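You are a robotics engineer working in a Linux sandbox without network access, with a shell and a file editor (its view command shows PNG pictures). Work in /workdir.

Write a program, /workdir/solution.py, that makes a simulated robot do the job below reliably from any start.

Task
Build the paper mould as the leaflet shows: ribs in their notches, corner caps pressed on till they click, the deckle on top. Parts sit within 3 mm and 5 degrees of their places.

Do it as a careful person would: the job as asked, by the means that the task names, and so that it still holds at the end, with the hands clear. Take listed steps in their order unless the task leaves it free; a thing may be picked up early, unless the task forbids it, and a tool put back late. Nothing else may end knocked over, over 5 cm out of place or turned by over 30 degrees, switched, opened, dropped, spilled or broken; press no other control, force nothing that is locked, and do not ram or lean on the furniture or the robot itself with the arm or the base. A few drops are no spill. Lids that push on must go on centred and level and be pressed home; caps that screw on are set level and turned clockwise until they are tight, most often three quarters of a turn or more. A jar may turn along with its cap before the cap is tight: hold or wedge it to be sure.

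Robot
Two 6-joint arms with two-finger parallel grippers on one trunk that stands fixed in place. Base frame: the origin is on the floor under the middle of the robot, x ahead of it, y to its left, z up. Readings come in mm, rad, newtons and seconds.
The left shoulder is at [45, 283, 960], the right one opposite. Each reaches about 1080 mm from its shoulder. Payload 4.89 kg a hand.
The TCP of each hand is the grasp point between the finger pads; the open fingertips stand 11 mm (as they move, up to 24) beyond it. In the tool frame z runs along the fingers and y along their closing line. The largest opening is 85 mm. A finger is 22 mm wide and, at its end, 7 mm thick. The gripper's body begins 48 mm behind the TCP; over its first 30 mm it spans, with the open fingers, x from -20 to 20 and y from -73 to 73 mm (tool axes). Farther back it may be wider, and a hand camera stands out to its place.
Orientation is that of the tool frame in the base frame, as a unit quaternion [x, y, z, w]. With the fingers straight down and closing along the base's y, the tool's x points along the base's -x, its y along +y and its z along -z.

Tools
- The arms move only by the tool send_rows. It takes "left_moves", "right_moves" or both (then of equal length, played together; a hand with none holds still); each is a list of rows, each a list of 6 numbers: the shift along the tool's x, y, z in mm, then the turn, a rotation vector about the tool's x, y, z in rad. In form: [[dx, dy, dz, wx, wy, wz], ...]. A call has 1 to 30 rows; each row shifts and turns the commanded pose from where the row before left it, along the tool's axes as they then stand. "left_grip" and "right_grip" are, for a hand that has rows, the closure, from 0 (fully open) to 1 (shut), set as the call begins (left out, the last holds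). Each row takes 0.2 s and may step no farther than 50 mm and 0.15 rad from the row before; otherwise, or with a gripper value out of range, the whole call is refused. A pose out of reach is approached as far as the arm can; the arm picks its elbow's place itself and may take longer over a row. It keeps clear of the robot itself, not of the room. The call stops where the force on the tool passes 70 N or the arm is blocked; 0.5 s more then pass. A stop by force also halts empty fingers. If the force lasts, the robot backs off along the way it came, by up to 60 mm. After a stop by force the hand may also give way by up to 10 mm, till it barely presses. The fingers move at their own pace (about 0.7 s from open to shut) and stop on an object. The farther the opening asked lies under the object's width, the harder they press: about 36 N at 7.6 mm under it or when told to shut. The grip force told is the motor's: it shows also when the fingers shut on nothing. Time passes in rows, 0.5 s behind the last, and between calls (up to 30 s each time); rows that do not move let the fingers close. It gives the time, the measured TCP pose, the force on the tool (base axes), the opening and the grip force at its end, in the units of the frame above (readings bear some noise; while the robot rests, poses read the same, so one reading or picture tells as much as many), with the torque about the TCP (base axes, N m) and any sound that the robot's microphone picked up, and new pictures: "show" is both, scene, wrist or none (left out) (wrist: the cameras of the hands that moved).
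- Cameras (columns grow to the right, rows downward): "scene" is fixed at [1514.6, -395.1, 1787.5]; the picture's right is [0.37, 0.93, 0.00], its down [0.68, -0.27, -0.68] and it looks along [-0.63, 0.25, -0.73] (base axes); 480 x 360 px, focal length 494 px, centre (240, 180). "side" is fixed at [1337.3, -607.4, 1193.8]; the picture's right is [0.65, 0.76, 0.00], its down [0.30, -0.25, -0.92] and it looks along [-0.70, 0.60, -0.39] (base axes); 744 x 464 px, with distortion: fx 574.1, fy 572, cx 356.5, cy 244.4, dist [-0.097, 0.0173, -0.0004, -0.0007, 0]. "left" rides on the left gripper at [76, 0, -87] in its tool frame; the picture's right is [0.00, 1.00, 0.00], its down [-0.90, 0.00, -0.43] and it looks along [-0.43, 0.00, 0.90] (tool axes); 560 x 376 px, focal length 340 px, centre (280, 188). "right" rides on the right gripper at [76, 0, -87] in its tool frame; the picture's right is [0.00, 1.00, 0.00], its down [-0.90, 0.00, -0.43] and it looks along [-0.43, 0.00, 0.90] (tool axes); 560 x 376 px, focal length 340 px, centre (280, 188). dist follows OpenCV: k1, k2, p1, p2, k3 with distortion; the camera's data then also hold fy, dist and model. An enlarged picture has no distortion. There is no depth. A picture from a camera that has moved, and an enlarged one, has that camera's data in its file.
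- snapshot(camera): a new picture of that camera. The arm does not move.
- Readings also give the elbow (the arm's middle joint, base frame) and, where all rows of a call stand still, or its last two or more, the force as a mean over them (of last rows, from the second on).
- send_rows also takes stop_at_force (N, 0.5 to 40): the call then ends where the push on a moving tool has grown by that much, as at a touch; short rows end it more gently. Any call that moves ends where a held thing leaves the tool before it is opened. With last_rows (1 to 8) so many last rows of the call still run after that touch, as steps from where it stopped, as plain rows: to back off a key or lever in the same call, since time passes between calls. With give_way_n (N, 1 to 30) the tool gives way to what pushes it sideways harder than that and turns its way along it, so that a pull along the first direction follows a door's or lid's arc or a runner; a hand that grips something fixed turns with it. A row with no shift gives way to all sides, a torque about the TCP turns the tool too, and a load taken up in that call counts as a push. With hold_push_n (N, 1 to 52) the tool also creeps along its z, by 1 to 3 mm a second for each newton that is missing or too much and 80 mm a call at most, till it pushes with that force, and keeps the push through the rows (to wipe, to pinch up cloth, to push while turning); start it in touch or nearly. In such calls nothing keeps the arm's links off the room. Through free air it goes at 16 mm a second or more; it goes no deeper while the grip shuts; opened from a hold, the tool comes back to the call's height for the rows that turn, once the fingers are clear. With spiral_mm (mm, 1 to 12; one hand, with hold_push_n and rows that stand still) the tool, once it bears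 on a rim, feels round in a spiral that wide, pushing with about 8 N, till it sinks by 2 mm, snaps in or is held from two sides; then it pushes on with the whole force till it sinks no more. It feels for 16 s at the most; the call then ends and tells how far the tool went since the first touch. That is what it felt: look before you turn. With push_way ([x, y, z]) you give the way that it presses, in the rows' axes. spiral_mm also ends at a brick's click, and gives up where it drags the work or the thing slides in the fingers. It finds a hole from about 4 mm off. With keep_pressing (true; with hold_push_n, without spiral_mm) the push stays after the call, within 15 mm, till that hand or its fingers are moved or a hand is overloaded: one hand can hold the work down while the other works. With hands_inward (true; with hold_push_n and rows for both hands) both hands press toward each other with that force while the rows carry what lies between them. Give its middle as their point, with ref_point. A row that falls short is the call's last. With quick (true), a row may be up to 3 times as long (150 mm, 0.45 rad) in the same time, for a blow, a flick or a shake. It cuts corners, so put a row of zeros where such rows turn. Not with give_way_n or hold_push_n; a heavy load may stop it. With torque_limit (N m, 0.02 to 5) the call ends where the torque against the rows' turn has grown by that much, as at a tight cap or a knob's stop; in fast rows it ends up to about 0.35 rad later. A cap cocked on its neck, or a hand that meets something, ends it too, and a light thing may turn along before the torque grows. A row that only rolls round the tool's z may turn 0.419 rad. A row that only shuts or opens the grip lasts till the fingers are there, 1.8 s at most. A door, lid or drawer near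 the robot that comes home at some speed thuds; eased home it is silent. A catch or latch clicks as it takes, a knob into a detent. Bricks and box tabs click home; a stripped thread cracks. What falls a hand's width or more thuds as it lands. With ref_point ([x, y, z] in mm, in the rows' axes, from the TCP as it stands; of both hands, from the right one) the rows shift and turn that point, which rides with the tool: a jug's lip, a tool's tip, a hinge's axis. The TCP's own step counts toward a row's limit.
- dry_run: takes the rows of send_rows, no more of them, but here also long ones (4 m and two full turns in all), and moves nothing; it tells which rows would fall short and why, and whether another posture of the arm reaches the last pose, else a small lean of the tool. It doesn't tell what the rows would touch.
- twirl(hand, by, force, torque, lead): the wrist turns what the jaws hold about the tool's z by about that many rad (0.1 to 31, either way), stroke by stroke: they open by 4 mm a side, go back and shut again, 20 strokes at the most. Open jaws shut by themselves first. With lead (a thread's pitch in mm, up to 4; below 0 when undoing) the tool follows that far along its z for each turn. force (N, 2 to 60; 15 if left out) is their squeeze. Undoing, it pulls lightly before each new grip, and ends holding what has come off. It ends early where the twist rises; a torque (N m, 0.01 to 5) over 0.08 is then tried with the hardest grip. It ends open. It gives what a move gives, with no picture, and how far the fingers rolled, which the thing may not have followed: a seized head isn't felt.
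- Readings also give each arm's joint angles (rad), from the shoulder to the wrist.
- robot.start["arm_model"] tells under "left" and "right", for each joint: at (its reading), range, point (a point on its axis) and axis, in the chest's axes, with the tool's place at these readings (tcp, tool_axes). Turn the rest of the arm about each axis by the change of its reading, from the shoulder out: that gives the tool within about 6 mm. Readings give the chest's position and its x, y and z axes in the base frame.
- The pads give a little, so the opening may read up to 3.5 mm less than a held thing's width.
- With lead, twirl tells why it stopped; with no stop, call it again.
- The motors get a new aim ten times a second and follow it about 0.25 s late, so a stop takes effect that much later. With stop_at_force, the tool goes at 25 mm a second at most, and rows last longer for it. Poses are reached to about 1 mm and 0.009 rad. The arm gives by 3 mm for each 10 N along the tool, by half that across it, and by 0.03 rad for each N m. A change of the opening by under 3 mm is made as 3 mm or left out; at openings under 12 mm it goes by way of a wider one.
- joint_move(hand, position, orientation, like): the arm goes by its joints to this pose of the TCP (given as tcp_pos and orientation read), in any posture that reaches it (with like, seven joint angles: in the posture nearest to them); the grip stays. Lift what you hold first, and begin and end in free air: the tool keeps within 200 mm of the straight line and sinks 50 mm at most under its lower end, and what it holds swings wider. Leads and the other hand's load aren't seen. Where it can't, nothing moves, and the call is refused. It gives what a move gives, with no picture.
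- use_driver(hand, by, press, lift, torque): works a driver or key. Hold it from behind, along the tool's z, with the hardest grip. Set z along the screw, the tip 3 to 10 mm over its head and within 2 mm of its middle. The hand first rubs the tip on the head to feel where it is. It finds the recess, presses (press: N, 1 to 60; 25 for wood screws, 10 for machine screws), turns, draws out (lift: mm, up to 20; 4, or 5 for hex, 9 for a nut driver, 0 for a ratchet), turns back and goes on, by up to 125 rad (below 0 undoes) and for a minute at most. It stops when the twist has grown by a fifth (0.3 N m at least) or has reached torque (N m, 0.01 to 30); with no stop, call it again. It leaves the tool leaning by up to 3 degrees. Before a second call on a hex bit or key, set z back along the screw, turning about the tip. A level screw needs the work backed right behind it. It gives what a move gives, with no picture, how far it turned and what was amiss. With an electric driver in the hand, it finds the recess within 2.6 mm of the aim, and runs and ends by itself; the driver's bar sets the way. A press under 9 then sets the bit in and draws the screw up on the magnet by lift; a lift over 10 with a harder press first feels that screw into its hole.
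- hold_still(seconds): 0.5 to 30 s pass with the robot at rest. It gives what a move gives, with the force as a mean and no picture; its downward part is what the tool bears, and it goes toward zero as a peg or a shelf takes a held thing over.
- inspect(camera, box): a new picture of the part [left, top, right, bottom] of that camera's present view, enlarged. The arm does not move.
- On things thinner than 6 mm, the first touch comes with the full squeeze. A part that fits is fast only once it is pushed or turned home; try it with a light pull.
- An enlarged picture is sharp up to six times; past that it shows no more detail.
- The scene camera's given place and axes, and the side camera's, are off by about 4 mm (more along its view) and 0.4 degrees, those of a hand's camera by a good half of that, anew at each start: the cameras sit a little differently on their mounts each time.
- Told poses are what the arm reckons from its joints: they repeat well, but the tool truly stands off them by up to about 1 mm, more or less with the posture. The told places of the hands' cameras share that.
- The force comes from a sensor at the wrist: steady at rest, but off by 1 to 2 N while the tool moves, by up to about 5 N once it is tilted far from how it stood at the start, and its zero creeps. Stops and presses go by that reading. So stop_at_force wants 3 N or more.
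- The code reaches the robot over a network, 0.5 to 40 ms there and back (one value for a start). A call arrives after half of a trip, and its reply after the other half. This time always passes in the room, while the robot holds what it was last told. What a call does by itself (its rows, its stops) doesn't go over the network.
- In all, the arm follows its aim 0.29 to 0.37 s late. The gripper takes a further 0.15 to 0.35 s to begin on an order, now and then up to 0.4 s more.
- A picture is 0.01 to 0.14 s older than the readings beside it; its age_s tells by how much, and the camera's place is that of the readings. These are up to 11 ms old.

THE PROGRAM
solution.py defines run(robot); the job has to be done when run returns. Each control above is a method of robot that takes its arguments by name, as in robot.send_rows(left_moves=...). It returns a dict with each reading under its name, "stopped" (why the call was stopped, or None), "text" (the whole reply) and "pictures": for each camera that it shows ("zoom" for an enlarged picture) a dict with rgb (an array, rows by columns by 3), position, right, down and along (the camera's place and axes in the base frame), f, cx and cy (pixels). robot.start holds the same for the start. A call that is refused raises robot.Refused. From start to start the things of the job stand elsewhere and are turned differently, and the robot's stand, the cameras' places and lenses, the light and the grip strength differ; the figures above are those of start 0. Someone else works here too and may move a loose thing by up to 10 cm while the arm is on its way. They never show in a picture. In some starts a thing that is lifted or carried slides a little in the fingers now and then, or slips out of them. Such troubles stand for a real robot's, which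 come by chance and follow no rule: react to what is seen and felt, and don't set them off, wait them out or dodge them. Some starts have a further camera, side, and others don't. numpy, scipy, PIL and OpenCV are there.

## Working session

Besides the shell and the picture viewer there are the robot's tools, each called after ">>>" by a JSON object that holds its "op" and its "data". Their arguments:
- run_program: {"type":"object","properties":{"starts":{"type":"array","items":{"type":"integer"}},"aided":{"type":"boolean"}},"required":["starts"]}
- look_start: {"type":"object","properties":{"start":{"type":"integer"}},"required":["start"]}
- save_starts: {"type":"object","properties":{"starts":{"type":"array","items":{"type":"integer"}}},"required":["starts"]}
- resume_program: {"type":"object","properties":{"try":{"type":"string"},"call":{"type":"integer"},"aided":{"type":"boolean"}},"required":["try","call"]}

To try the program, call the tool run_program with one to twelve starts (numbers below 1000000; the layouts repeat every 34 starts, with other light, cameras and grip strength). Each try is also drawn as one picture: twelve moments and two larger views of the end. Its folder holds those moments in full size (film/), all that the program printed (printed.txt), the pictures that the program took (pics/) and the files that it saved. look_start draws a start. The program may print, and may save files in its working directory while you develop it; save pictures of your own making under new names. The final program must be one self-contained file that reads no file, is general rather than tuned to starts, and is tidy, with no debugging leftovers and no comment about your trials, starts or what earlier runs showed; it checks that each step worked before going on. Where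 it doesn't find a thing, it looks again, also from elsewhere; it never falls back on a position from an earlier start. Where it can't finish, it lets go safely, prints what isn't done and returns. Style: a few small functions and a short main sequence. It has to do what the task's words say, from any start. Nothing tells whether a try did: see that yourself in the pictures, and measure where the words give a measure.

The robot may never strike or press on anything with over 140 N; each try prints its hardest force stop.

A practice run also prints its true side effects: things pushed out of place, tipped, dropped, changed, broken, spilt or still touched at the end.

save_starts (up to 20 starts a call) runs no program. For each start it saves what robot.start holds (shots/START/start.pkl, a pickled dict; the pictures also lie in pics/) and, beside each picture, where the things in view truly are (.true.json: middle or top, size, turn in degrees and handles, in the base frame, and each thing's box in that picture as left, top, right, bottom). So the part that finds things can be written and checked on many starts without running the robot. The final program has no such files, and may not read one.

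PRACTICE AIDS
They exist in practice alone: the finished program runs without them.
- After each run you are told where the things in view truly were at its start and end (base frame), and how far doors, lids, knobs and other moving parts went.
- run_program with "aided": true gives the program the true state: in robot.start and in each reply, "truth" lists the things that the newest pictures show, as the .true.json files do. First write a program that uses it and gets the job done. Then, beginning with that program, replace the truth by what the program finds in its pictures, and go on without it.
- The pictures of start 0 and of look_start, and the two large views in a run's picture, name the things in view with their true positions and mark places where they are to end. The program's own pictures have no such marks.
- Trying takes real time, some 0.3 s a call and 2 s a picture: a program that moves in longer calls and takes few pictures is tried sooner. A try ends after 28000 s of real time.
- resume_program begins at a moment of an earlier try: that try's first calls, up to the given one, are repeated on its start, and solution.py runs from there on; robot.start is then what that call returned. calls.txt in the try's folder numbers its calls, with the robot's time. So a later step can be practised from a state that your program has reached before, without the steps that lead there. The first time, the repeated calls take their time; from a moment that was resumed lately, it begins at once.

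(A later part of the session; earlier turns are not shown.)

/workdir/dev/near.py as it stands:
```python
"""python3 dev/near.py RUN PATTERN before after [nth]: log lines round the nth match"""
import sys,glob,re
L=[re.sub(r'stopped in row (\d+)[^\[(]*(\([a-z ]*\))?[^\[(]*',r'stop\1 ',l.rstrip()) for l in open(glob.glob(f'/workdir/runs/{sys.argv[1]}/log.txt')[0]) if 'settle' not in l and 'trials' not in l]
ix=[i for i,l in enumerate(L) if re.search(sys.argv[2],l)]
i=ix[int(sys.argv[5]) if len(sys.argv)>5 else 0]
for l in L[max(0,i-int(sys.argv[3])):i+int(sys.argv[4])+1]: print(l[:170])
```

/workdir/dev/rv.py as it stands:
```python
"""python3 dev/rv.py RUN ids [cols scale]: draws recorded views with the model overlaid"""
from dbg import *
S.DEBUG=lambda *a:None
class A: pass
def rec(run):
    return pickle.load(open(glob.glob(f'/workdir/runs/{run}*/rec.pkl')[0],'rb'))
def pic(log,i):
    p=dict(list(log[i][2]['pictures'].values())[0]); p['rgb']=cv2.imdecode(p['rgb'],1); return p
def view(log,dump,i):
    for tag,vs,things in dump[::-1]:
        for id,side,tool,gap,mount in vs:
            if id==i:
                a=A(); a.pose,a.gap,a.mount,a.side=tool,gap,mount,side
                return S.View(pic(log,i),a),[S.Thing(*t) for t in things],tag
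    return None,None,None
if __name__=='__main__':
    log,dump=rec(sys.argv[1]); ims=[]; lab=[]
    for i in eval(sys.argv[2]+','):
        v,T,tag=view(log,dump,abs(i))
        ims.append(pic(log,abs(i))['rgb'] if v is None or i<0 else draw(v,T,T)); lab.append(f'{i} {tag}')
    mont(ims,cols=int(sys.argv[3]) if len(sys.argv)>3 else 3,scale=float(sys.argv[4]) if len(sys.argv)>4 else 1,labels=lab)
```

>>> {"op": "run_program", "data": {"starts": [134,135,136,137,138,139,140,141,142,143,144,145]}}

```text
start 134: the program ran to its end; ended at 816 s after 595 calls; force stops 0; side effects: none; picture: runs/027_start134/film.png
truly, at the start (base frame, mm): labelled side rail middle [633.0, -83.0, 759.0], turned -178.0 degrees; plain side rail middle [714.0, -152.0, 757.0], turned -179.0 degrees; end rail middle [471.0, -123.0, 751.0], turned 6.0 degrees; end rail middle [687.0, 6.0, 753.0], turned -65.0 degrees; mould rib middle [1018.0, -133.0, 747.0], turned -7.0 degrees; mould rib middle [854.0, -69.0, 747.0], turned -67.0 degrees; mould rib middle [842.0, -207.0, 747.0], turned -106.0 degrees; mould rib middle [953.0, -121.0, 747.0], turned -13.0 degrees; wire screen middle [451.0, 87.0, 757.0], turned -6.0 degrees; deckle frame middle [937.0, 69.0, 746.0], turned 6.0 degrees; corner cap middle [311.0, -48.0, 748.0], turned 34.0 degrees; corner cap middle [411.0, -132.0, 748.0], turned -32.0 degrees; corner cap middle [419.0, -96.0, 748.0], turned -177.0 degrees; corner cap middle [345.0, -163.0, 748.0], turned 23.0 degrees; mould leaflet middle [763.0, 332.0, 873.0], turned 5.0 degrees
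truly, at the end (base frame, mm): labelled side rail middle [651.0, -49.0, 759.0], turned -1.0 degrees; plain side rail middle [652.0, 89.0, 759.0], turned 179.0 degrees; end rail middle [557.0, 21.0, 753.0], turned -1.0 degrees; end rail middle [745.0, 19.0, 753.0], turned -1.0 degrees; mould rib middle [702.0, 18.0, 757.0], turned 0.0 degrees; mould rib middle [600.0, 19.0, 757.0], turned -1.0 degrees; mould rib middle [634.0, 20.0, 757.0], turned 179.0 degrees; mould rib middle [668.0, 18.0, 757.0], turned 0.0 degrees; wire screen middle [651.0, 19.0, 765.0], turned -1.0 degrees; deckle frame middle [651.0, 20.0, 773.0], turned -1.0 degrees; corner cap middle [746.0, 88.0, 775.0], turned 34.0 degrees; corner cap middle [558.0, 90.0, 775.0], turned -39.0 degrees; corner cap middle [745.0, -50.0, 775.0], turned 24.0 degrees
labelled side rail: the right arm did not get to [650. -49. 828.]: stopped in row 4 (right hand): the held thing left the tool; the commanded pose is now the measured one
end rail 2: the right arm did not get to [743.  20. 827.]: stopped in row 5 (right hand): the held thing left the tool; the commanded pose is now the measured one
screen: the screen is no longer where it was
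deckle: the left arm did not get to [557.  20. 849.]: stopped in row 12 (left hand): the held thing left the tool; the commanded pose is now the measured one
The mould is built.

start 135: the program ran to its end; ended at 648 s after 458 calls; force stops 0; side effects: none; picture: runs/027_start135/film.png
truly, at the start (base frame, mm): labelled side rail middle [649.0, -47.0, 759.0], turned -2.0 degrees; plain side rail middle [618.0, -155.0, 757.0], turned 177.0 degrees; end rail middle [464.0, -120.0, 751.0], turned 1.0 degrees; end rail middle [425.0, -108.0, 751.0], turned 0.0 degrees; mould rib middle [815.0, -116.0, 747.0], turned -176.0 degrees; mould rib middle [849.0, -113.0, 747.0], turned -3.0 degrees; mould rib middle [970.0, -80.0, 747.0], turned 144.0 degrees; mould rib middle [665.0, 58.0, 749.0], turned -122.0 degrees; wire screen middle [438.0, 82.0, 757.0], turned 3.0 degrees; deckle frame middle [918.0, 119.0, 746.0], turned -23.0 degrees; corner cap middle [718.0, -97.0, 748.0], turned -44.0 degrees; corner cap middle [520.0, -106.0, 748.0], turned 9.0 degrees; corner cap middle [382.0, -180.0, 748.0], turned -62.0 degrees; corner cap middle [376.0, -126.0, 748.0], turned 97.0 degrees; mould leaflet middle [558.0, 294.0, 873.0], turned 1.0 degrees
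truly, at the end (base frame, mm): labelled side rail middle [652.0, -50.0, 759.0], turned 0.0 degrees; plain side rail middle [652.0, 89.0, 759.0], turned 180.0 degrees; end rail middle [558.0, 20.0, 753.0], turned -1.0 degrees; end rail middle [746.0, 19.0, 753.0], turned 0.0 degrees; mould rib middle [601.0, 19.0, 757.0], turned 180.0 degrees; mould rib middle [635.0, 19.0, 757.0], turned 0.0 degrees; mould rib middle [703.0, 18.0, 757.0], turned 180.0 degrees; mould rib middle [669.0, 20.0, 757.0], turned 180.0 degrees; wire screen middle [652.0, 19.0, 765.0], turned 0.0 degrees; deckle frame middle [652.0, 20.0, 773.0], turned 0.0 degrees; corner cap middle [558.0, 89.0, 775.0], turned -43.0 degrees; corner cap middle [558.0, -50.0, 775.0], turned 8.0 degrees; corner cap middle [746.0, 88.0, 775.0], turned -61.0 degrees; corner cap middle [746.0, -50.0, 775.0], turned 98.0 degrees; mould leaflet middle [558.0, 294.0, 873.0], turned 1.0 degrees
The mould is built.

start 136: the program ran to its end; ended at 649 s after 477 calls; force stops 0; side effects: none; picture: runs/027_start136/film.png
truly, at the start (base frame, mm): labelled side rail middle [650.0, -49.0, 759.0], turned 0.0 degrees; plain side rail middle [685.0, -174.0, 757.0], turned -178.0 degrees; end rail middle [490.0, -113.0, 751.0], turned 15.0 degrees; end rail middle [426.0, -101.0, 751.0], turned 0.0 degrees; mould rib middle [637.0, -121.0, 747.0], turned 85.0 degrees; mould rib middle [745.0, 102.0, 749.0], turned -162.0 degrees; mould rib middle [883.0, -118.0, 747.0], turned -14.0 degrees; mould rib middle [968.0, -133.0, 747.0], turned -154.0 degrees; wire screen middle [350.0, 85.0, 757.0], turned -5.0 degrees; deckle frame middle [912.0, 69.0, 746.0], turned -1.0 degrees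; corner cap middle [343.0, -36.0, 748.0], turned 53.0 degrees; corner cap middle [656.0, -4.0, 750.0], turned -149.0 degrees; corner cap middle [383.0, -116.0, 748.0], turned -163.0 degrees; corner cap middle [621.0, 67.0, 750.0], turned -63.0 degrees; mould leaflet middle [694.0, 328.0, 873.0], turned 8.0 degrees
truly, at the end (base frame, mm): labelled side rail middle [651.0, -50.0, 759.0], turned 0.0 degrees; plain side rail middle [652.0, 89.0, 759.0], turned 180.0 degrees; end rail middle [557.0, 20.0, 753.0], turned 0.0 degrees; end rail middle [745.0, 20.0, 753.0], turned 0.0 degrees; mould rib middle [634.0, 19.0, 757.0], turned -180.0 degrees; mould rib middle [601.0, 19.0, 757.0], turned 0.0 degrees; mould rib middle [668.0, 19.0, 757.0], turned 0.0 degrees; mould rib middle [703.0, 21.0, 757.0], turned 180.0 degrees; wire screen middle [651.0, 19.0, 765.0], turned 0.0 degrees; deckle frame middle [651.0, 19.0, 773.0], turned 0.0 degrees; corner cap middle [558.0, 89.0, 775.0], turned 52.0 degrees; corner cap middle [745.0, -50.0, 775.0], turned -149.0 degrees; corner cap middle [746.0, 89.0, 775.0], turned -163.0 degrees; corner cap middle [557.0, -49.0, 775.0], turned -64.0 degrees
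The mould is built.

start 137: the program ran to its end; ended at 623 s after 467 calls; force stops 0; side effects: none; picture: runs/027_start137/film.png
truly, at the start (base frame, mm): labelled side rail middle [611.0, -94.0, 758.0], turned -3.0 degrees; plain side rail middle [612.0, -145.0, 757.0], turned 179.0 degrees; end rail middle [449.0, -113.0, 751.0], turned -10.0 degrees; end rail middle [350.0, -101.0, 751.0], turned 173.0 degrees; mould rib middle [563.0, 44.0, 749.0], turned -7.0 degrees; mould rib middle [755.0, -114.0, 747.0], turned 0.0 degrees; mould rib middle [845.0, -93.0, 747.0], turned 1.0 degrees; mould rib middle [917.0, -133.0, 747.0], turned 157.0 degrees; wire screen middle [368.0, 120.0, 757.0], turned -4.0 degrees; deckle frame middle [861.0, 78.0, 746.0], turned 180.0 degrees; corner cap middle [286.0, -136.0, 748.0], turned -50.0 degrees; corner cap middle [354.0, -209.0, 748.0], turned 105.0 degrees; corner cap middle [548.0, -198.0, 748.0], turned -4.0 degrees; corner cap middle [400.0, -184.0, 748.0], turned 108.0 degrees; mould leaflet middle [593.0, 346.0, 873.0], turned 2.0 degrees
truly, at the end (base frame, mm): labelled side rail middle [601.0, -50.0, 759.0], turned 0.0 degrees; plain side rail middle [600.0, 88.0, 759.0], turned -180.0 degrees; end rail middle [506.0, 19.0, 753.0], turned 1.0 degrees; end rail middle [694.0, 20.0, 753.0], turned -179.0 degrees; mould rib middle [550.0, 18.0, 757.0], turned 1.0 degrees; mould rib middle [584.0, 18.0, 757.0], turned 1.0 degrees; mould rib middle [618.0, 18.0, 757.0], turned 1.0 degrees; mould rib middle [652.0, 19.0, 757.0], turned -179.0 degrees; wire screen middle [600.0, 19.0, 765.0], turned 0.0 degrees; deckle frame middle [600.0, 19.0, 773.0], turned -180.0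 degrees; corner cap middle [694.0, 89.0, 775.0], turned -51.0 degrees; corner cap middle [695.0, -50.0, 775.0], turned 105.0 degrees; corner cap middle [507.0, -51.0, 775.0], turned -4.0 degrees; corner cap middle [506.0, 88.0, 775.0], turned 109.0 degrees; mould leaflet middle [593.0, 346.0, 873.0], turned 2.0 degrees
The mould is built.

start 138: the program ran to its end; ended at 722 s after 542 calls; force stops 0; side effects: none; picture: runs/027_start138/film.png
truly, at the start (base frame, mm): labelled side rail middle [701.0, -79.0, 759.0], turned -158.0 degrees; plain side rail middle [721.0, -181.0, 757.0], turned 169.0 degrees; end rail middle [619.0, 38.0, 753.0], turned -124.0 degrees; end rail middle [397.0, -73.0, 751.0], turned -10.0 degrees; mould rib middle [889.0, -114.0, 747.0], turned 3.0 degrees; mould rib middle [848.0, -131.0, 747.0], turned 0.0 degrees; mould rib middle [1029.0, -114.0, 747.0], turned 1.0 degrees; mould rib middle [950.0, -124.0, 747.0], turned -6.0 degrees; wire screen middle [380.0, 123.0, 757.0], turned -8.0 degrees; deckle frame middle [928.0, 101.0, 746.0], turned -165.0 degrees; corner cap middle [565.0, -157.0, 748.0], turned 177.0 degrees; corner cap middle [298.0, -133.0, 748.0], turned 88.0 degrees; corner cap middle [446.0, -192.0, 748.0], turned -87.0 degrees; corner cap middle [305.0, 2.0, 748.0], turned -43.0 degrees; mould leaflet middle [594.0, 338.0, 873.0], turned 1.0 degrees
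truly, at the end (base frame, mm): labelled side rail middle [652.0, -49.0, 759.0], turned 0.0 degrees; plain side rail middle [652.0, 89.0, 759.0], turned -180.0 degrees; end rail middle [746.0, 21.0, 753.0], turned 0.0 degrees; end rail middle [557.0, 20.0, 753.0], turned 0.0 degrees; mould rib middle [635.0, 19.0, 757.0], turned 0.0 degrees; mould rib middle [601.0, 19.0, 757.0], turned 0.0 degrees; mould rib middle [703.0, 19.0, 757.0], turned 0.0 degrees; mould rib middle [669.0, 19.0, 757.0], turned 0.0 degrees; wire screen middle [652.0, 20.0, 765.0], turned 0.0 degrees; deckle frame middle [652.0, 20.0, 773.0], turned -180.0 degrees; corner cap middle [558.0, -49.0, 775.0], turned 177.0 degrees; corner cap middle [746.0, 90.0, 775.0], turned 87.0 degrees; corner cap middle [746.0, -49.0, 775.0], turned -87.0 degrees; corner cap middle [558.0, 89.0, 775.0], turned -44.0 degrees; mould leaflet middle [594.0, 338.0, 873.0], turned 1.0 degrees
rib 2: the rib is not in the fingers
The mould is built.

start 139: the program ran to its end; ended at 846 s after 628 calls; force stops 0; side effects: none; picture: runs/027_start139/film.png
truly, at the start (base frame, mm): labelled side rail middle [700.0, -99.0, 759.0], turned 0.0 degrees; plain side rail middle [695.0, -195.0, 757.0], turned -178.0 degrees; end rail middle [532.0, -150.0, 751.0], turned 1.0 degrees; end rail middle [459.0, -158.0, 751.0], turned -9.0 degrees; mould rib middle [754.0, -22.0, 749.0], turned -124.0 degrees; mould rib middle [630.0, 2.0, 749.0], turned -152.0 degrees; mould rib middle [899.0, -217.0, 747.0], turned -118.0 degrees; mould rib middle [1083.0, -202.0, 747.0], turned 141.0 degrees; wire screen middle [412.0, 32.0, 757.0], turned -3.0 degrees; deckle frame middle [1006.0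, 47.0, 746.0], turned 19.0 degrees; corner cap middle [570.0, -134.0, 748.0], turned 4.0 degrees; corner cap middle [656.0, -244.0, 748.0], turned -39.0 degrees; corner cap middle [648.0, -155.0, 748.0], turned 22.0 degrees; corner cap middle [356.0, -135.0, 748.0], turned 110.0 degrees; mould leaflet middle [596.0, 260.0, 873.0], turned -7.0 degrees
truly, at the end (base frame, mm): labelled side rail middle [698.0, -96.0, 759.0], turned -2.0 degrees; plain side rail middle [668.0, 41.0, 759.0], turned 179.0 degrees; end rail middle [527.0, -131.0, 751.0], turned 1.0 degrees; end rail middle [459.0, -158.0, 751.0], turned -9.0 degrees; mould rib middle [864.0, -62.0, 747.0], turned -169.0 degrees; mould rib middle [638.0, 98.0, 747.0], turned -84.0 degrees; mould rib middle [899.0, -217.0, 747.0], turned -118.0 degrees; mould rib middle [1083.0, -202.0, 747.0], turned 141.0 degrees; wire screen middle [412.0, 32.0, 757.0], turned -3.0 degrees; deckle frame middle [1006.0, 47.0, 746.0], turned 19.0 degrees; corner cap middle [570.0, -134.0, 748.0], turned 4.0 degrees; corner cap middle [656.0, -244.0, 748.0], turned -39.0 degrees; corner cap middle [648.0, -155.0, 748.0], turned 22.0 degrees; corner cap middle [356.0, -135.0, 748.0], turned 110.0 degrees
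end rail 1: the end rail does not go into its place
end rail 1: the end rail does not go into its place
end rail 1: the end rail does not go into its place
end rail 1: the end rail does not go into its place
end rail 1: the end rail does not go into its place
end rail 1: the end rail does not go into its place
Not done: end rail 1, end rail 2, rib 1, rib 2, rib 3, rib 4, screen, cap 1, cap 2, cap 3, cap 4, deckle

start 140: the program ran to its end; ended at 738 s after 511 calls; force stops 0; side effects: none; picture: runs/027_start140/film.png
truly, at the start (base frame, mm): labelled side rail middle [689.0, 56.0, 759.0], turned -136.0 degrees; plain side rail middle [694.0, -254.0, 757.0], turned 1.0 degrees; end rail middle [704.0, -77.0, 753.0], turned -94.0 degrees; end rail middle [626.0, -163.0, 751.0], turned 89.0 degrees; mould rib middle [865.0, -192.0, 747.0], turned 12.0 degrees; mould rib middle [915.0, -192.0, 747.0], turned 5.0 degrees; mould rib middle [949.0, -186.0, 747.0], turned -1.0 degrees; mould rib middle [1053.0, -173.0, 747.0], turned -8.0 degrees; wire screen middle [420.0, 56.0, 757.0], turned 3.0 degrees; deckle frame middle [941.0, 47.0, 746.0], turned -1.0 degrees; corner cap middle [535.0, -89.0, 748.0], turned 52.0 degrees; mould leaflet middle [681.0, 273.0, 873.0], turned 0.0 degrees
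truly, at the end (base frame, mm): labelled side rail middle [704.0, -100.0, 759.0], turned 0.0 degrees; plain side rail middle [702.0, 38.0, 759.0], turned -180.0 degrees; end rail middle [797.0, -30.0, 753.0], turned 1.0 degrees; end rail middle [609.0, -31.0, 753.0], turned -179.0 degrees; mould rib middle [652.0, -32.0, 757.0], turned 1.0 degrees; mould rib middle [686.0, -32.0, 757.0], turned 1.0 degrees; mould rib middle [720.0, -32.0, 757.0], turned 1.0 degrees; mould rib middle [754.0, -31.0, 757.0], turned 1.0 degrees; wire screen middle [703.0, -31.0, 765.0], turned 1.0 degrees; deckle frame middle [703.0, -31.0, 773.0], turned 1.0 degrees; corner cap middle [610.0, -100.0, 775.0], turned 53.0 degrees; corner cap middle [796.0, 39.0, 775.0], turned 109.0 degrees; corner cap middle [608.0, 38.0, 775.0], turned 52.0 degrees
labelled side rail: the fingers met something on the way to the end rail
The mould is built.

start 141: the program ran to its end; ended at 682 s after 470 calls; force stops 0; side effects: none; picture: runs/027_start141/film.png
truly, at the start (base frame, mm): labelled side rail middle [750.0, 1.0, 759.0], turned 0.0 degrees; plain side rail middle [750.0, -105.0, 757.0], turned 180.0 degrees; end rail middle [577.0, -57.0, 751.0], turned 0.0 degrees; end rail middle [535.0, -69.0, 751.0], turned -2.0 degrees; mould rib middle [793.0, 83.0, 749.0], turned 134.0 degrees; mould rib middle [725.0, -45.0, 747.0], turned -86.0 degrees; mould rib middle [923.0, -91.0, 747.0], turned 144.0 degrees; mould rib middle [1019.0, -87.0, 747.0], turned -10.0 degrees; wire screen middle [522.0, 135.0, 757.0], turned -5.0 degrees; deckle frame middle [1053.0, 99.0, 746.0], turned -3.0 degrees; corner cap middle [786.0, -162.0, 748.0], turned -125.0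 degrees; corner cap middle [486.0, 13.0, 748.0], turned 92.0 degrees; corner cap middle [668.0, -152.0, 748.0], turned -121.0 degrees; corner cap middle [430.0, 1.0, 748.0], turned -62.0 degrees; mould leaflet middle [805.0, 382.0, 873.0], turned -4.0 degrees
truly, at the end (base frame, mm): labelled side rail middle [750.0, 1.0, 759.0], turned 0.0 degrees; plain side rail middle [750.0, 139.0, 759.0], turned 180.0 degrees; end rail middle [656.0, 70.0, 753.0], turned 0.0 degrees; end rail middle [844.0, 70.0, 753.0], turned 0.0 degrees; mould rib middle [700.0, 69.0, 757.0], turned 0.0 degrees; mould rib middle [734.0, 70.0, 757.0], turned -180.0 degrees; mould rib middle [767.0, 70.0, 757.0], turned -180.0 degrees; mould rib middle [802.0, 69.0, 757.0], turned 0.0 degrees; wire screen middle [750.0, 70.0, 765.0], turned 0.0 degrees; deckle frame middle [750.0, 69.0, 773.0], turned 0.0 degrees; corner cap middle [844.0, 1.0, 775.0], turned -125.0 degrees; corner cap middle [656.0, 139.0, 775.0], turned 92.0 degrees; corner cap middle [656.0, 1.0, 775.0], turned -121.0 degrees; corner cap middle [844.0, 139.0, 775.0], turned -61.0 degrees
The mould is built.

start 142: the program ran to its end; ended at 828 s after 585 calls; force stops 0; side effects: none; picture: runs/027_start142/film.png
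truly, at the start (base frame, mm): labelled side rail middle [600.0, -49.0, 759.0], turned 0.0 degrees; plain side rail middle [606.0, 104.0, 759.0], turned -1.0 degrees; end rail middle [598.0, -153.0, 751.0], turned 72.0 degrees; end rail middle [382.0, -111.0, 751.0], turned 16.0 degrees; mould rib middle [783.0, -130.0, 747.0], turned -59.0 degrees; mould rib middle [784.0, -203.0, 747.0], turned 82.0 degrees; mould rib middle [944.0, -141.0, 747.0], turned 165.0 degrees; mould rib middle [889.0, -125.0, 747.0], turned 174.0 degrees; wire screen middle [371.0, 86.0, 757.0], turned 4.0 degrees; deckle frame middle [869.0, 62.0, 746.0], turned 8.0 degrees; corner cap middle [521.0, -7.0, 750.0], turned -82.0 degrees; corner cap middle [278.0, -106.0, 748.0], turned -161.0 degrees; corner cap middle [242.0, -56.0, 748.0], turned 65.0 degrees; corner cap middle [617.0, -89.0, 748.0], turned 130.0 degrees; mould leaflet middle [585.0, 321.0, 873.0], turned 9.0 degrees
truly, at the end (base frame, mm): labelled side rail middle [601.0, -50.0, 759.0], turned 0.0 degrees; plain side rail middle [601.0, 89.0, 759.0], turned 180.0 degrees; end rail middle [695.0, 19.0, 753.0], turned 0.0 degrees; end rail middle [507.0, 20.0, 753.0], turned 0.0 degrees; mould rib middle [550.0, 19.0, 757.0], turned 0.0 degrees; mould rib middle [584.0, 19.0, 757.0], turned -180.0 degrees; mould rib middle [652.0, 20.0, 757.0], turned 0.0 degrees; mould rib middle [618.0, 18.0, 757.0], turned 180.0 degrees; wire screen middle [601.0, 19.0, 765.0], turned 0.0 degrees; deckle frame middle [601.0, 20.0, 773.0], turned 0.0 degrees; corner cap middle [507.0, -49.0, 775.0], turned -84.0 degrees; corner cap middle [695.0, -50.0, 775.0], turned -161.0 degrees; corner cap middle [695.0, 88.0, 775.0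], turned 65.0 degrees; corner cap middle [507.0, 89.0, 775.0], turned 131.0 degrees; mould leaflet middle [585.0, 321.0, 873.0], turned 9.0 degrees
rib 4: the right arm did not get to [ 747. -129.  783.]: stopped in row 11 (right hand): the held thing left the tool; the commanded pose is now the measured one
The mould is built.

start 143: the program ran to its end; ended at 580 s after 422 calls; force stops 0; side effects: none; picture: runs/027_start143/film.png
truly, at the start (base frame, mm): labelled side rail middle [721.0, 69.0, 759.0], turned 90.0 degrees; plain side rail middle [695.0, -91.0, 757.0], turned -179.0 degrees; end rail middle [492.0, -69.0, 751.0], turned 19.0 degrees; end rail middle [378.0, -48.0, 751.0], turned -20.0 degrees; mould rib middle [692.0, -158.0, 747.0], turned -90.0 degrees; mould rib middle [959.0, -68.0, 747.0], turned -180.0 degrees; mould rib middle [922.0, -76.0, 747.0], turned -9.0 degrees; mould rib middle [815.0, -20.0, 747.0], turned -60.0 degrees; wire screen middle [398.0, 158.0, 757.0], turned -5.0 degrees; deckle frame middle [918.0, 137.0, 746.0], turned -166.0 degrees; corner cap middle [374.0, -166.0, 748.0], turned 94.0 degrees; corner cap middle [429.0, -166.0, 748.0], turned 172.0 degrees; corner cap middle [668.0, 109.0, 750.0], turned 175.0 degrees; corner cap middle [310.0, -147.0, 748.0], turned 96.0 degrees; mould leaflet middle [613.0, 394.0, 873.0], turned -2.0 degrees
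truly, at the end (base frame, mm): labelled side rail middle [651.0, 2.0, 759.0], turned 0.0 degrees; plain side rail middle [650.0, 140.0, 759.0], turned 180.0 degrees; end rail middle [556.0, 71.0, 753.0], turned 0.0 degrees; end rail middle [744.0, 70.0, 753.0], turned 1.0 degrees; mould rib middle [634.0, 70.0, 757.0], turned 1.0 degrees; mould rib middle [701.0, 70.0, 757.0], turned -179.0 degrees; mould rib middle [667.0, 70.0, 757.0], turned 1.0 degrees; mould rib middle [599.0, 70.0, 757.0], turned 1.0 degrees; wire screen middle [652.0, 71.0, 772.0], turned -1.0 degrees; deckle frame middle [918.0, 137.0, 746.0], turned -166.0 degrees; corner cap middle [374.0, -166.0, 748.0], turned 94.0 degrees; corner cap middle [429.0, -166.0, 748.0], turned 172.0 degrees; corner cap middle [669.0, 199.0, 748.0], turned 175.0 degrees; corner cap middle [310.0, -147.0, 748.0], turned 96.0 degrees; mould leaflet middle [613.0, 394.0, 873.0], turned -2.0 degrees
end rail 1: the end rail is not in the fingers
screen: the frame is no longer where it was
screen: the frame is no longer where it was
screen: the frame is no longer where it was
screen: the frame is no longer where it was
screen: the frame is no longer where it was
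screen: the frame is no longer where it was
Not done: screen, cap 1, cap 2, cap 3, cap 4, deckle

start 144: the program ran to its end; ended at 674 s after 482 calls; force stops 0; side effects: none; picture: runs/027_start144/film.png
truly, at the start (base frame, mm): labelled side rail middle [672.0, -147.0, 758.0], turned 11.0 degrees; plain side rail middle [657.0, -234.0, 757.0], turned 18.0 degrees; end rail middle [426.0, -168.0, 751.0], turned 0.0 degrees; end rail middle [345.0, -164.0, 751.0], turned 16.0 degrees; mould rib middle [555.0, 44.0, 749.0], turned -137.0 degrees; mould rib middle [907.0, -250.0, 747.0], turned 90.0 degrees; mould rib middle [997.0, -139.0, 747.0], turned -175.0 degrees; mould rib middle [905.0, -154.0, 747.0], turned -56.0 degrees; wire screen middle [324.0, 21.0, 757.0], turned 1.0 degrees; deckle frame middle [882.0, 36.0, 746.0], turned -2.0 degrees; corner cap middle [473.0, -178.0, 748.0], turned -115.0 degrees; corner cap middle [239.0, -240.0, 748.0], turned 118.0 degrees; corner cap middle [467.0, -104.0, 748.0], turned -134.0 degrees; mould leaflet middle [617.0, 249.0, 873.0], turned -5.0 degrees
truly, at the end (base frame, mm): labelled side rail middle [603.0, -99.0, 759.0], turned 0.0 degrees; plain side rail middle [603.0, 40.0, 759.0], turned -180.0 degrees; end rail middle [508.0, -29.0, 753.0], turned 0.0 degrees; end rail middle [697.0, -30.0, 753.0], turned 0.0 degrees; mould rib middle [552.0, -31.0, 757.0], turned 0.0 degrees; mould rib middle [620.0, -31.0, 757.0], turned -180.0 degrees; mould rib middle [654.0, -31.0, 757.0], turned -180.0 degrees; mould rib middle [586.0, -30.0, 757.0], turned 0.0 degrees; wire screen middle [603.0, -30.0, 765.0], turned 0.0 degrees; deckle frame middle [603.0, -30.0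, 773.0], turned 0.0 degrees; corner cap middle [509.0, 39.0, 775.0], turned -115.0 degrees; corner cap middle [697.0, -99.0, 775.0], turned 130.0 degrees; corner cap middle [697.0, 40.0, 775.0], turned 119.0 degrees; corner cap middle [509.0, -99.0, 775.0], turned -134.0 degrees
The mould is built.

start 145: the program ran to its end; ended at 779 s after 592 calls; force stops 0; side effects: none; picture: runs/027_start145/film.png
truly, at the start (base frame, mm): labelled side rail middle [681.0, 55.0, 759.0], turned -109.0 degrees; plain side rail middle [660.0, -198.0, 757.0], turned 3.0 degrees; end rail middle [443.0, -81.0, 751.0], turned -2.0 degrees; end rail middle [332.0, -104.0, 751.0], turned 116.0 degrees; mould rib middle [600.0, 41.0, 749.0], turned -169.0 degrees; mould rib middle [903.0, -134.0, 747.0], turned -160.0 degrees; mould rib middle [745.0, -135.0, 747.0], turned -108.0 degrees; mould rib middle [987.0, -109.0, 747.0], turned 4.0 degrees; wire screen middle [315.0, 113.0, 757.0], turned -3.0 degrees; deckle frame middle [855.0, 79.0, 746.0], turned 1.0 degrees; corner cap middle [591.0, -118.0, 748.0], turned -156.0 degrees; corner cap middle [257.0, -21.0, 748.0], turned -61.0 degrees; corner cap middle [528.0, -44.0, 750.0], turned 149.0 degrees; corner cap middle [496.0, 60.0, 750.0], turned -164.0 degrees; mould leaflet middle [674.0, 311.0, 873.0], turned 3.0 degrees
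truly, at the end (base frame, mm): labelled side rail middle [603.0, -49.0, 759.0], turned 0.0 degrees; plain side rail middle [602.0, 89.0, 759.0], turned 180.0 degrees; end rail middle [508.0, 21.0, 753.0], turned 0.0 degrees; end rail middle [696.0, 20.0, 753.0], turned -180.0 degrees; mould rib middle [552.0, 20.0, 757.0], turned 0.0 degrees; mould rib middle [620.0, 19.0, 757.0], turned -180.0 degrees; mould rib middle [585.0, 20.0, 757.0], turned -180.0 degrees; mould rib middle [654.0, 19.0, 757.0], turned 0.0 degrees; wire screen middle [602.0, 20.0, 765.0], turned 0.0 degrees; deckle frame middle [602.0, 20.0, 773.0], turned 0.0 degrees; corner cap middle [697.0, -49.0, 775.0], turned -155.0 degrees; corner cap middle [696.0, 88.0, 775.0], turned -58.0 degrees; corner cap middle [509.0, -49.0, 775.0], turned 149.0 degrees; corner cap middle [508.0, 89.0, 775.0], turned -163.0 degrees
labelled side rail: the left arm did not get to [ 589. -156.  781.]: stopped in row 4 (left hand): the held thing left the tool; the commanded pose is now the measured one
end rail 1: the end rail does not go into its place
The mould is built.
```

```bash
cd /workdir; cat dev/drift.py; python3 dev/drift.py 027
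```

```text
from rv import *
for d in sorted(glob.glob(f'/workdir/runs/{sys.argv[1]}*/')):
    log,dump=rec(d.split('/')[-2]); out=[]
    for tag,vs,things in dump:
        if tag=='placed':
            r=[p for k,p in things if k=='side rail']
            r=min(r,key=lambda p:abs(S.yaw_of(p))+abs(p[2,3]-742)/5)
            out.append(f"{vs[0][1][0]}{(r[0,3]+25)%50-25:.1f}")
    print(d[-4:-1],' '.join(out))Traceback (most recent call last):
  File "/workdir/dev/drift.py", line 6, in <module>
    r=[p for k,p in things if k=='side rail']
             ^^^
ValueError: too many values to unpack (expected 2)
```

```bash
cd /workdir; python3 dev/near.py 027_start139 'STEP labelled' 6 70 | cut -c1-220
```

```text
#20 workplace 0.77 698.00 -30.00 0.00 (0.44 584.00 160.00 -0.13)
#45 calibration 0.99 P[699.1 -30.5 738.9][-0.   0.   0.1] ([0.72 1.63 -5.41|-3 -0 -0.9] [-1.10 0.05 3.14|1 1 -3.7])
#45 loose (<screen [410.6  30.8 755.4] -2.9> <deckle [1005.2   47.   739.5] 19.5> <side rail [ 694.2 -195.9  739.8] -177.9> <side rail [ 699.1 -100.4  741.3] 0.1> <end ra
#45 STEP labelled side rail
#49 label (0.05 0.05) v49
#52 label (0.19 0.10) v52
#52 aside <rib [629.2   1.6 741.1] -62.0> P[639.1  97.5 738.9][0.  0.  5.5] right P[-0.   0.  26.5][180.   0. 180.]
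#54 refit <rib [629.5   1.2 741. ] -62.0> 0.99 v54
#58 gripped <rib [629.5   1.2 741. ] -62.0> 7.90 [0.47 0.28 0.23|-5 8 -0.5]
#61 held <rib [639.   98.2 754.6] 5.7> (0.93 0.93) [-0.25 -0.22 -0.08|-0 2 0.1] (v61)
#62 lowered 0.02 [-0.5  0.5  0.9] [-0.22 0.29 0.02|2 0 3.9]
#66 refit <rib [639.1  97.6 738.4] 5.7> 0.99 v66
#66 aside <rib [754.6 -21.2 740.8] -33.9> P[863.1 -62.5 738.9][  0.    0.  -78.9] right P[-0.   0.  26.5][180.   0. 180.]
#68 refit <rib [754.7 -21.7 740.7] -33.9> 0.99 v68
#72 gripped <rib [754.7 -21.7 740.7] -33.9> 7.90 [-0.13 0.45 -0.19|-0 0 -1.5]
#75 held <rib [863.9 -62.7 753.2] -78.6> (0.97 0.95) [0.25 -0.19 -0.21|-0 -7 1.5] (v75)
#76 lowered -0.52 [-1.3  0.7  2.8] [0.05 0.96 -0.52|6 -4 5.4]
#80 refit <rib [864.1 -62.7 738.5] -78.7> 0.98 v80
#84   single <side rail [699.8 -99.4 741.6] 0.1> 0.92
#84 placed <side rail [699.8 -99.4 741.6] 0.1> True 0.67 (v82 v83 v84)
#84 STEP plain side rail
#84 fit in <side rail [ 694.5 -195.2  740. ] -177.9> right P[ 0. -0. 31.][180.   0.  -0.]
#86 refit <side rail [ 694.2 -195.1  740. ] -177.9> 0.99 v86
#90 gripped <side rail [ 694.2 -195.1  740. ] -177.9> 22.10 [0.29 -0.06 -0.29|6 -2 2.1]
#93 held <side rail [704.2  38.7 796.3] 179.8> (0.66 0.92) [-3.61 0.30 0.53|-1 -3 -2.1] (v93)
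#93 frame 0.95 [0.26 -0.46 -0.01|-1 -1 3.8] (v93)
#96 held <side rail [700.5  37.9 748.7] -179.5> (0.86 0.97) [-0.71 -0.05 -0.31|-1 55 2.8] (v95 v96)
#96 frame 0.77 [0.07 0.39 0.32|1 0 -3.7] (v95 v96)
#96 align 0 [0.43 -0.68 -0.00|0 0 -8.1] 2.93
#100 held <side rail [699.9  38.6 749.1] -179.9> (0.90 0.90) [-0.03 -0.02 -0.06|-1 1 0.1] (v99 v100)
#100 frame 0.85 [0.09 -0.18 0.05|-0 -0 0.9] (v99 v100)
#100 align 2 [-0.13 0.17 -0.00|0 0 -0.1] 0.35
#101 lowered -0.24 [0.4 0.2 0.9] [0.38 -0.09 -0.24|3 -4 1.1]
#108 frame 0.75 [-0.80 0.00 -0.05|-2 2 0.3] (v106 v107 v108)
#108   single <side rail [699.5 -99.6 742.1] 0.2> 0.94
#108   single <side rail [699.2  38.5 741.8] -179.8> 0.56
#108 placed <side rail [699.2  38.5 741.8] -179.8> True 0.21 (v106 v107 v108)
#108 STEP end rail 1
#108 fit in <end rail [ 530.7 -150.8  740.5] -89.1> right P[ 0. -0. 31.][180.   0.  -0.]
#110 refit <end rail [ 531.4 -150.5  740.3] -88.9> 1.00 v110
#114 gripped <end rail [ 531.4 -150.5  740.3] -88.9> 22.10 [0.56 -0.16 0.33|0 0 4.7]
#117 held <end rail [605.8 -30.7 796.5] -89.5> (1.00 0.99) [0.09 0.28 -0.06|-0 -8 4.0] (v117)
#117 frame 0.81 [0.97 0.38 -0.47|0 -1 -0.8] (v117)
#120 held <end rail [606.6 -30.6 768.7] -90.1> (0.94 0.94) [-0.06 -0.01 0.11|-0 2 -0.0] (v119 v120)
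#120 frame 0.89 [-0.06 0.09 0.25|-2 2 -1.0] (v119 v120)
#120 align 0 [-0.39 -0.42 -0.00|0 0 1.5] 0.88
#121 lowered 6.01 [-0.4  0.7  0.8] [0.31 0.45 6.01|-0 3 -1.9]
#125 held <end rail [605.7 -29.9 769.4] -90.0> (0.99 0.99) [-0.57 -0.00 -0.05|0 60 -2.1] (v124 v125)
#125 frame 0.90 [-0.17 -0.41 0.31|1 -1 2.6] (v124 v125)
#125 align 0 [0.99 0.40 -0.00|0 0 2.3] 1.98
#128 held <end rail [606.2 -30.9 770.6] -89.8> (0.96 0.96) [-0.14 0.00 0.37|-0 7 -0.1] (v127 v128)
#128 frame 0.90 [0.20 0.05 -0.17|0 -0 0.8] (v127 v128)
#128 align 1 [-0.04 0.01 -0.00|0 0 0.3] 0.07
#129 lowered 5.95 [-0.4  0.2  0.2] [-0.48 0.71 5.95|-0 9 0.9]
#133 held <end rail [605.2 -29.9 770. ] -89.8> (0.97 0.96) [-0.55 0.00 0.04|-0 56 1.9] (v132 v133)
#133 frame 0.89 [0.09 0.35 0.39|-1 1 1.4] (v132 v133)
#133 align 0 [0.73 1.15 -0.00|0 0 1.3] 2.07
#136 held <end rail [606.2 -30.4 770.6] -89.7> (0.97 0.97) [-0.13 0.00 0.38|0 7 -0.2] (v135 v136)
#136 frame 0.96 [0.03 -0.18 -0.23|0 -0 0.1] (v135 v136)
#136 align 1 [0.47 0.21 -0.00|0 0 -0.2] 0.94
#137 lowered 5.86 [-0.6  0.9  1.3] [-0.82 0.24 5.86|1 5 -0.2]
#141 held <end rail [606.2 -30.  769.8] -89.6> (0.97 0.97) [-0.56 0.00 0.09|0 58 -1.7] (v140 v141)
#141 frame 0.91 [0.24 0.15 0.19|0 -0 -0.9] (v140 v141)
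#141 align 0 [0.67 0.39 -0.00|0 0 -2.4] 1.33
#145 held <end rail [606.6 -30.7 770.4] -89.8> (0.94 0.94) [-0.14 0.00 0.44|0 8 -0.1] (v144 v145)
#145 frame 0.97 [0.12 -0.24 -0.39|-2 -2 0.6] (v144 v145)
#145 align 2 [0.26 0.17 -0.00|0 0 2.0] 0.54
#146 lowered 6.11 [-1.   0.6  1.5] [-0.78 0.44 6.11|-0 6 -0.3]
#150 held <end rail [606.6 -29.9 769.6] -89.7> (0.99 0.99) [-0.53 0.01 0.07|-0 54 0.8] (v149 v150)
#150 frame 0.77 [0.05 0.27 -0.05|1 1 -0.1] (v149 v150)
#150 align 0 [0.77 0.18 -0.00|0 0 -0.7] 1.55
#155 held <end rail [606.6 -30.4 770.5] -89.7> (0.95 0.95) [-0.12 -0.00 0.40|0 6 -0.0] (v154 v155)
#155 frame 0.79 [-0.29 0.15 0.17|1 0 -1.1] (v154 v155)
#155 align 3 [-0.05 -0.13 -0.00|0 0 -1.5] 0.40
```

```bash
cd /workdir; python3 dev/rv.py 027_start139 '86,93,95,96,106,107,108,117,119' 3 0.9
```

```text
(no output)
```

View /workdir/tmp/a.png

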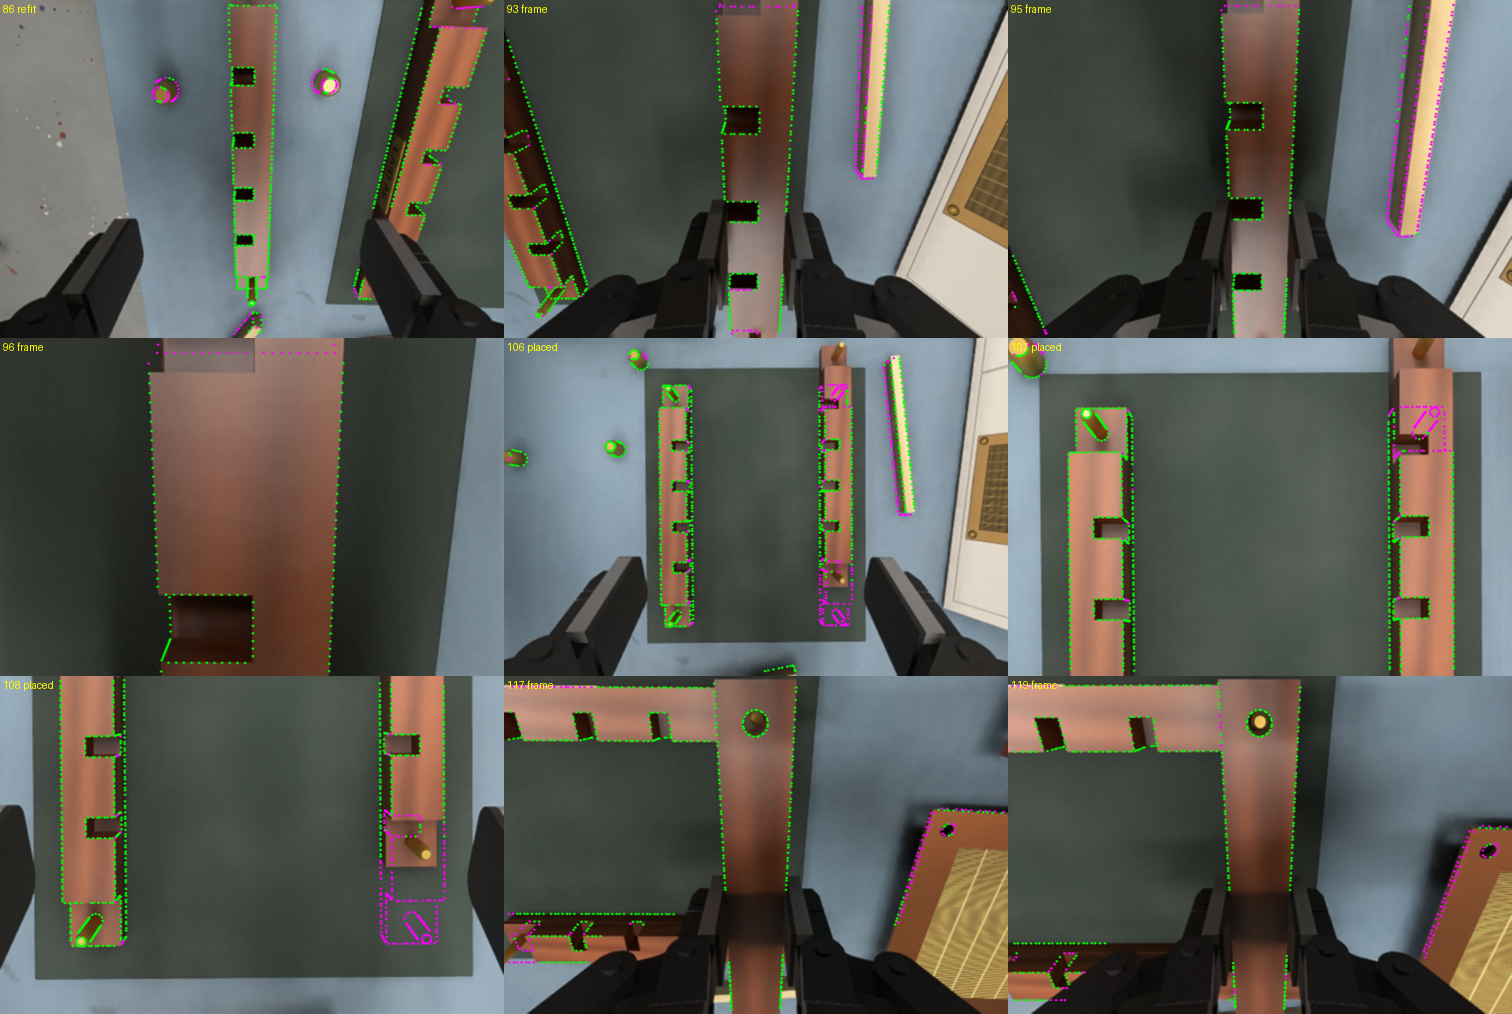

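```bash
cd /workdir; python3 dev/near.py 027_start143 'STEP screen' 8 45 | cut -c1-220; python3 - <<'EOF'
import glob,re,collections,numpy as np
D=collections.defaultdict(list)
for f in sorted(glob.glob('runs/02[1-7]*/log.txt')):
    for l in open(f):
        m=re.match(r'#(\d+)\s+single <([a-z ]+?)~* \[.*> ([\d.]+)',l)
        if m: D[m[2]].append((float(m[3]),f[5:-8],m[1]))
for k,v in D.items():
    v.sort(); a=np.array([x[0] for x in v]); print(k,len(a),np.percentile(a,[1,5,25,50]).round(2)); print('   ',[x for x in v if x[0]<0.72][:22])
EOF
```

```text
#335   single <side rail [649.1 139.6 743.6] -179.9> 0.98
#335   single <end rail [555.4  70.2 743.7] -89.3> 0.99
#335   single <end rail [743.7  71.  743.4] 90.7> 0.98
#335   single <rib [598.7  68.9 751.6] 90.8> 0.99
#335   single <rib [633.2  70.5 751.6] 90.8> 0.76
#335   single <rib [666.8  70.1 751.5] 90.9> 0.73
#335   single <rib [701.   70.3 751.5] -89.0> 0.94
#335 placed <rib [701.   70.3 751.5] -89.0> True 0.51 (v333 v334 v335)
#335 STEP screen
#335 screen hold (P[116.   0.  14.][180.   0.  -0.] P[-116.    0.   14.][180.   0. 180.])
#341 refit <screen [398.4 157.4 757.1] -4.8> 0.59 v341
#342 refit <screen [397.2 158.4 757. ] -4.7> 0.69 v342
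#345 carry 209.32 [14.1 -0.7  0.8] [-14.    0.3   2.5]
#346 carry 209.47 [13.9 -0.2 -0.8] [-13.5   2.   -0.9]
#347 carry 209.05 [13.5 -0.9 -0.9] [-13.4   1.7  -0.7]
#348 carry 209.43 [13.5 -1.8 -0.5] [-13.4   2.7  -0.8]
#349 carry 208.93 [14.1 -0.8  0. ] [-14.1   2.2  -0.4]
#350 carry 209.04 [13.9 -1.6 -0.7] [-14.    2.6  -0.4]
#353 screen <screen [651.3  70.6 792. ] 0.8> 0.93 (v351 v352 v353)
#353 frame 0.91 [0.15 -0.22 0.10|-1 1 -2.8] (v351 v352 v353)
#356 screen <screen [648.4  70.1 791.9] 0.7> 0.92 (v354 v355 v356)
#356 frame 0.95 [-0.62 1.16 -0.46|-0 -4 2.3] (v354 v355 v356)
#356 holes [-0.33 -1.25 -1.8  -1.26  1.48  1.95  0.61  1.94]
#357 carry 209.13 [14.7 -1.1 -0.4] [-14.5   2.1  -0.4]
#360 screen <screen [651.7  70.9 783.1] -0.1> 0.94 (v358 v359 v360)
#360 frame 0.88 [0.93 -1.11 0.38|1 4 -3.1] (v358 v359 v360)
#363 screen <screen [648.9  70.8 783.1] -0.0> 0.92 (v361 v362 v363)
#363 frame 0.92 [-0.76 1.06 -0.28|0 -3 3.0] (v361 v362 v363)
#363 holes [-1.41 -0.2  -0.96 -0.2   0.35  0.14  1.12  0.14]
#364 carry 209.00 [14.7 -1.4 -0.2] [-14.1   1.8   3.2]
#364 threaded 17.82 3.80
#365 carry 209.21 [14.8 -0.8  0. ] [-14.3   1.7   3.3]
#374 frame 0.26 [-1.39 0.21 1.16|2 1 11.4] (v372 v373 v374)
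#374 TROUBLE the frame is no longer where it was
#375 put back P[617.9  71.4 910. ][-179.6  -26.     0.2] 85.20 v375
#382 frame 0.20 [0.00 -0.05 -0.49|-1 -1 -8.1] (v380 v381 v382)
#385   single <side rail [648.  144.5 744. ] 179.3> 0.34
#385   single <side rail [649.6   1.3 743.9] -0.4> 0.40
#385 frame 0.21 [0.91 -0.30 -0.32|1 2 -6.6] (v383 v384 v385)
#385 TROUBLE the frame is no longer where it was
#386 put back P[617.4  71.5 910.4][-179.6  -26.     0.1] 85.20 v386
#393   single <side rail [648.1 144.5 743.8] 179.3> 0.35
#393   single <side rail [645.7   1.3 743.5] -0.3> 0.41
#393 frame 0.22 [2.04 -0.04 -0.24|-1 -2 1.0] (v391 v392 v393)
#393 TROUBLE the frame is no longer where it was
#394 put back P[617.8  71.1 910.6][-179.6  -26.     0.2] 85.20 v394
#401   single <side rail [649.6 144.4 743.5] 179.5> 0.36
#401   single <side rail [646.2   0.9 743.3] -0.2> 0.47
#401 frame 0.24 [-0.09 -0.09 -0.48|0 -1 0.5] (v399 v400 v401)
#401 TROUBLE the frame is no longer where it was
#402 put back P[617.3  70.8 911.3][-179.6  -26.     0.2] 85.20 v402
#409   single <side rail [650.9 144.6 743.1] 179.4> 0.34
#409   single <side rail [649.5   1.  742.8] -0.3> 0.44
#409 frame 0.25 [0.29 -0.02 0.20|-1 4 1.5] (v407 v408 v409)
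side rail 894 [0.44 0.83 0.9  0.92]
    [(0.09, '022_start119', '115'), (0.1, '022_start119', '123'), (0.34, '027_start143', '385'), (0.34, '027_start143', '409'), (0.35, '027_start143', '393'), (0.35, '027_start143', '417'), (0.36, '027_start143', '401'), (0.4, '027_start143', '385'), (0.41, '027_start143', '393'), (0.44, '027_start143', '409'), (0.44, '027_start143', '417'), (0.47, '022_start118', '119'), (0.47, '027_start143', '401'), (0.55, '027_start139', '563'), (0.56, '027_start139', '108'), (0.57, '027_start139', '201'), (0.64, '027_start139', '350'), (0.64, '027_start139', '529'), (0.7, '024_start127', '208')]
end rail 547 [0.68 0.82 0.95 0.98]
    [(0.62, '022_start117', '266'), (0.64, '027_start140', '212'), (0.65, '023_start126', '282'), (0.66, '022_start117', '305'), (0.66, '023_start126', '248'), (0.68, '021_start102', '249'), (0.68, '021_start102', '286'), (0.68, '022_start117', '353'), (0.69, '026_start7', '438')]
rib 492 [0.68 0.72 0.74 0.88]
    [(0.62, '027_start140', '327'), (0.67, '021_start112', '310'), (0.67, '026_start2', '362'), (0.67, '027_start143', '301'), (0.68, '022_start114', '240'), (0.68, '022_start116', '355'), (0.68, '022_start118', '392'), (0.68, '024_start133', '255'), (0.68, '027_start140', '327'), (0.69, '022_start114', '284'), (0.69, '022_start116', '317'), (0.69, '023_start132', '227'), (0.69, '027_start135', '234'), (0.7, '021_start112', '247'), (0.7, '023_start125', '257'), (0.7, '027_start136', '276'), (0.71, '021_start104', '225'), (0.71, '022_start118', '357'), (0.71, '024_start123', '264')]
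screen 47 [0.93 0.96 1.   1.  ]
    []
cap 185 [1. 1. 1. 1.]
    []
deckle 45 [0.94 0.96 0.98 0.99]
    []
```

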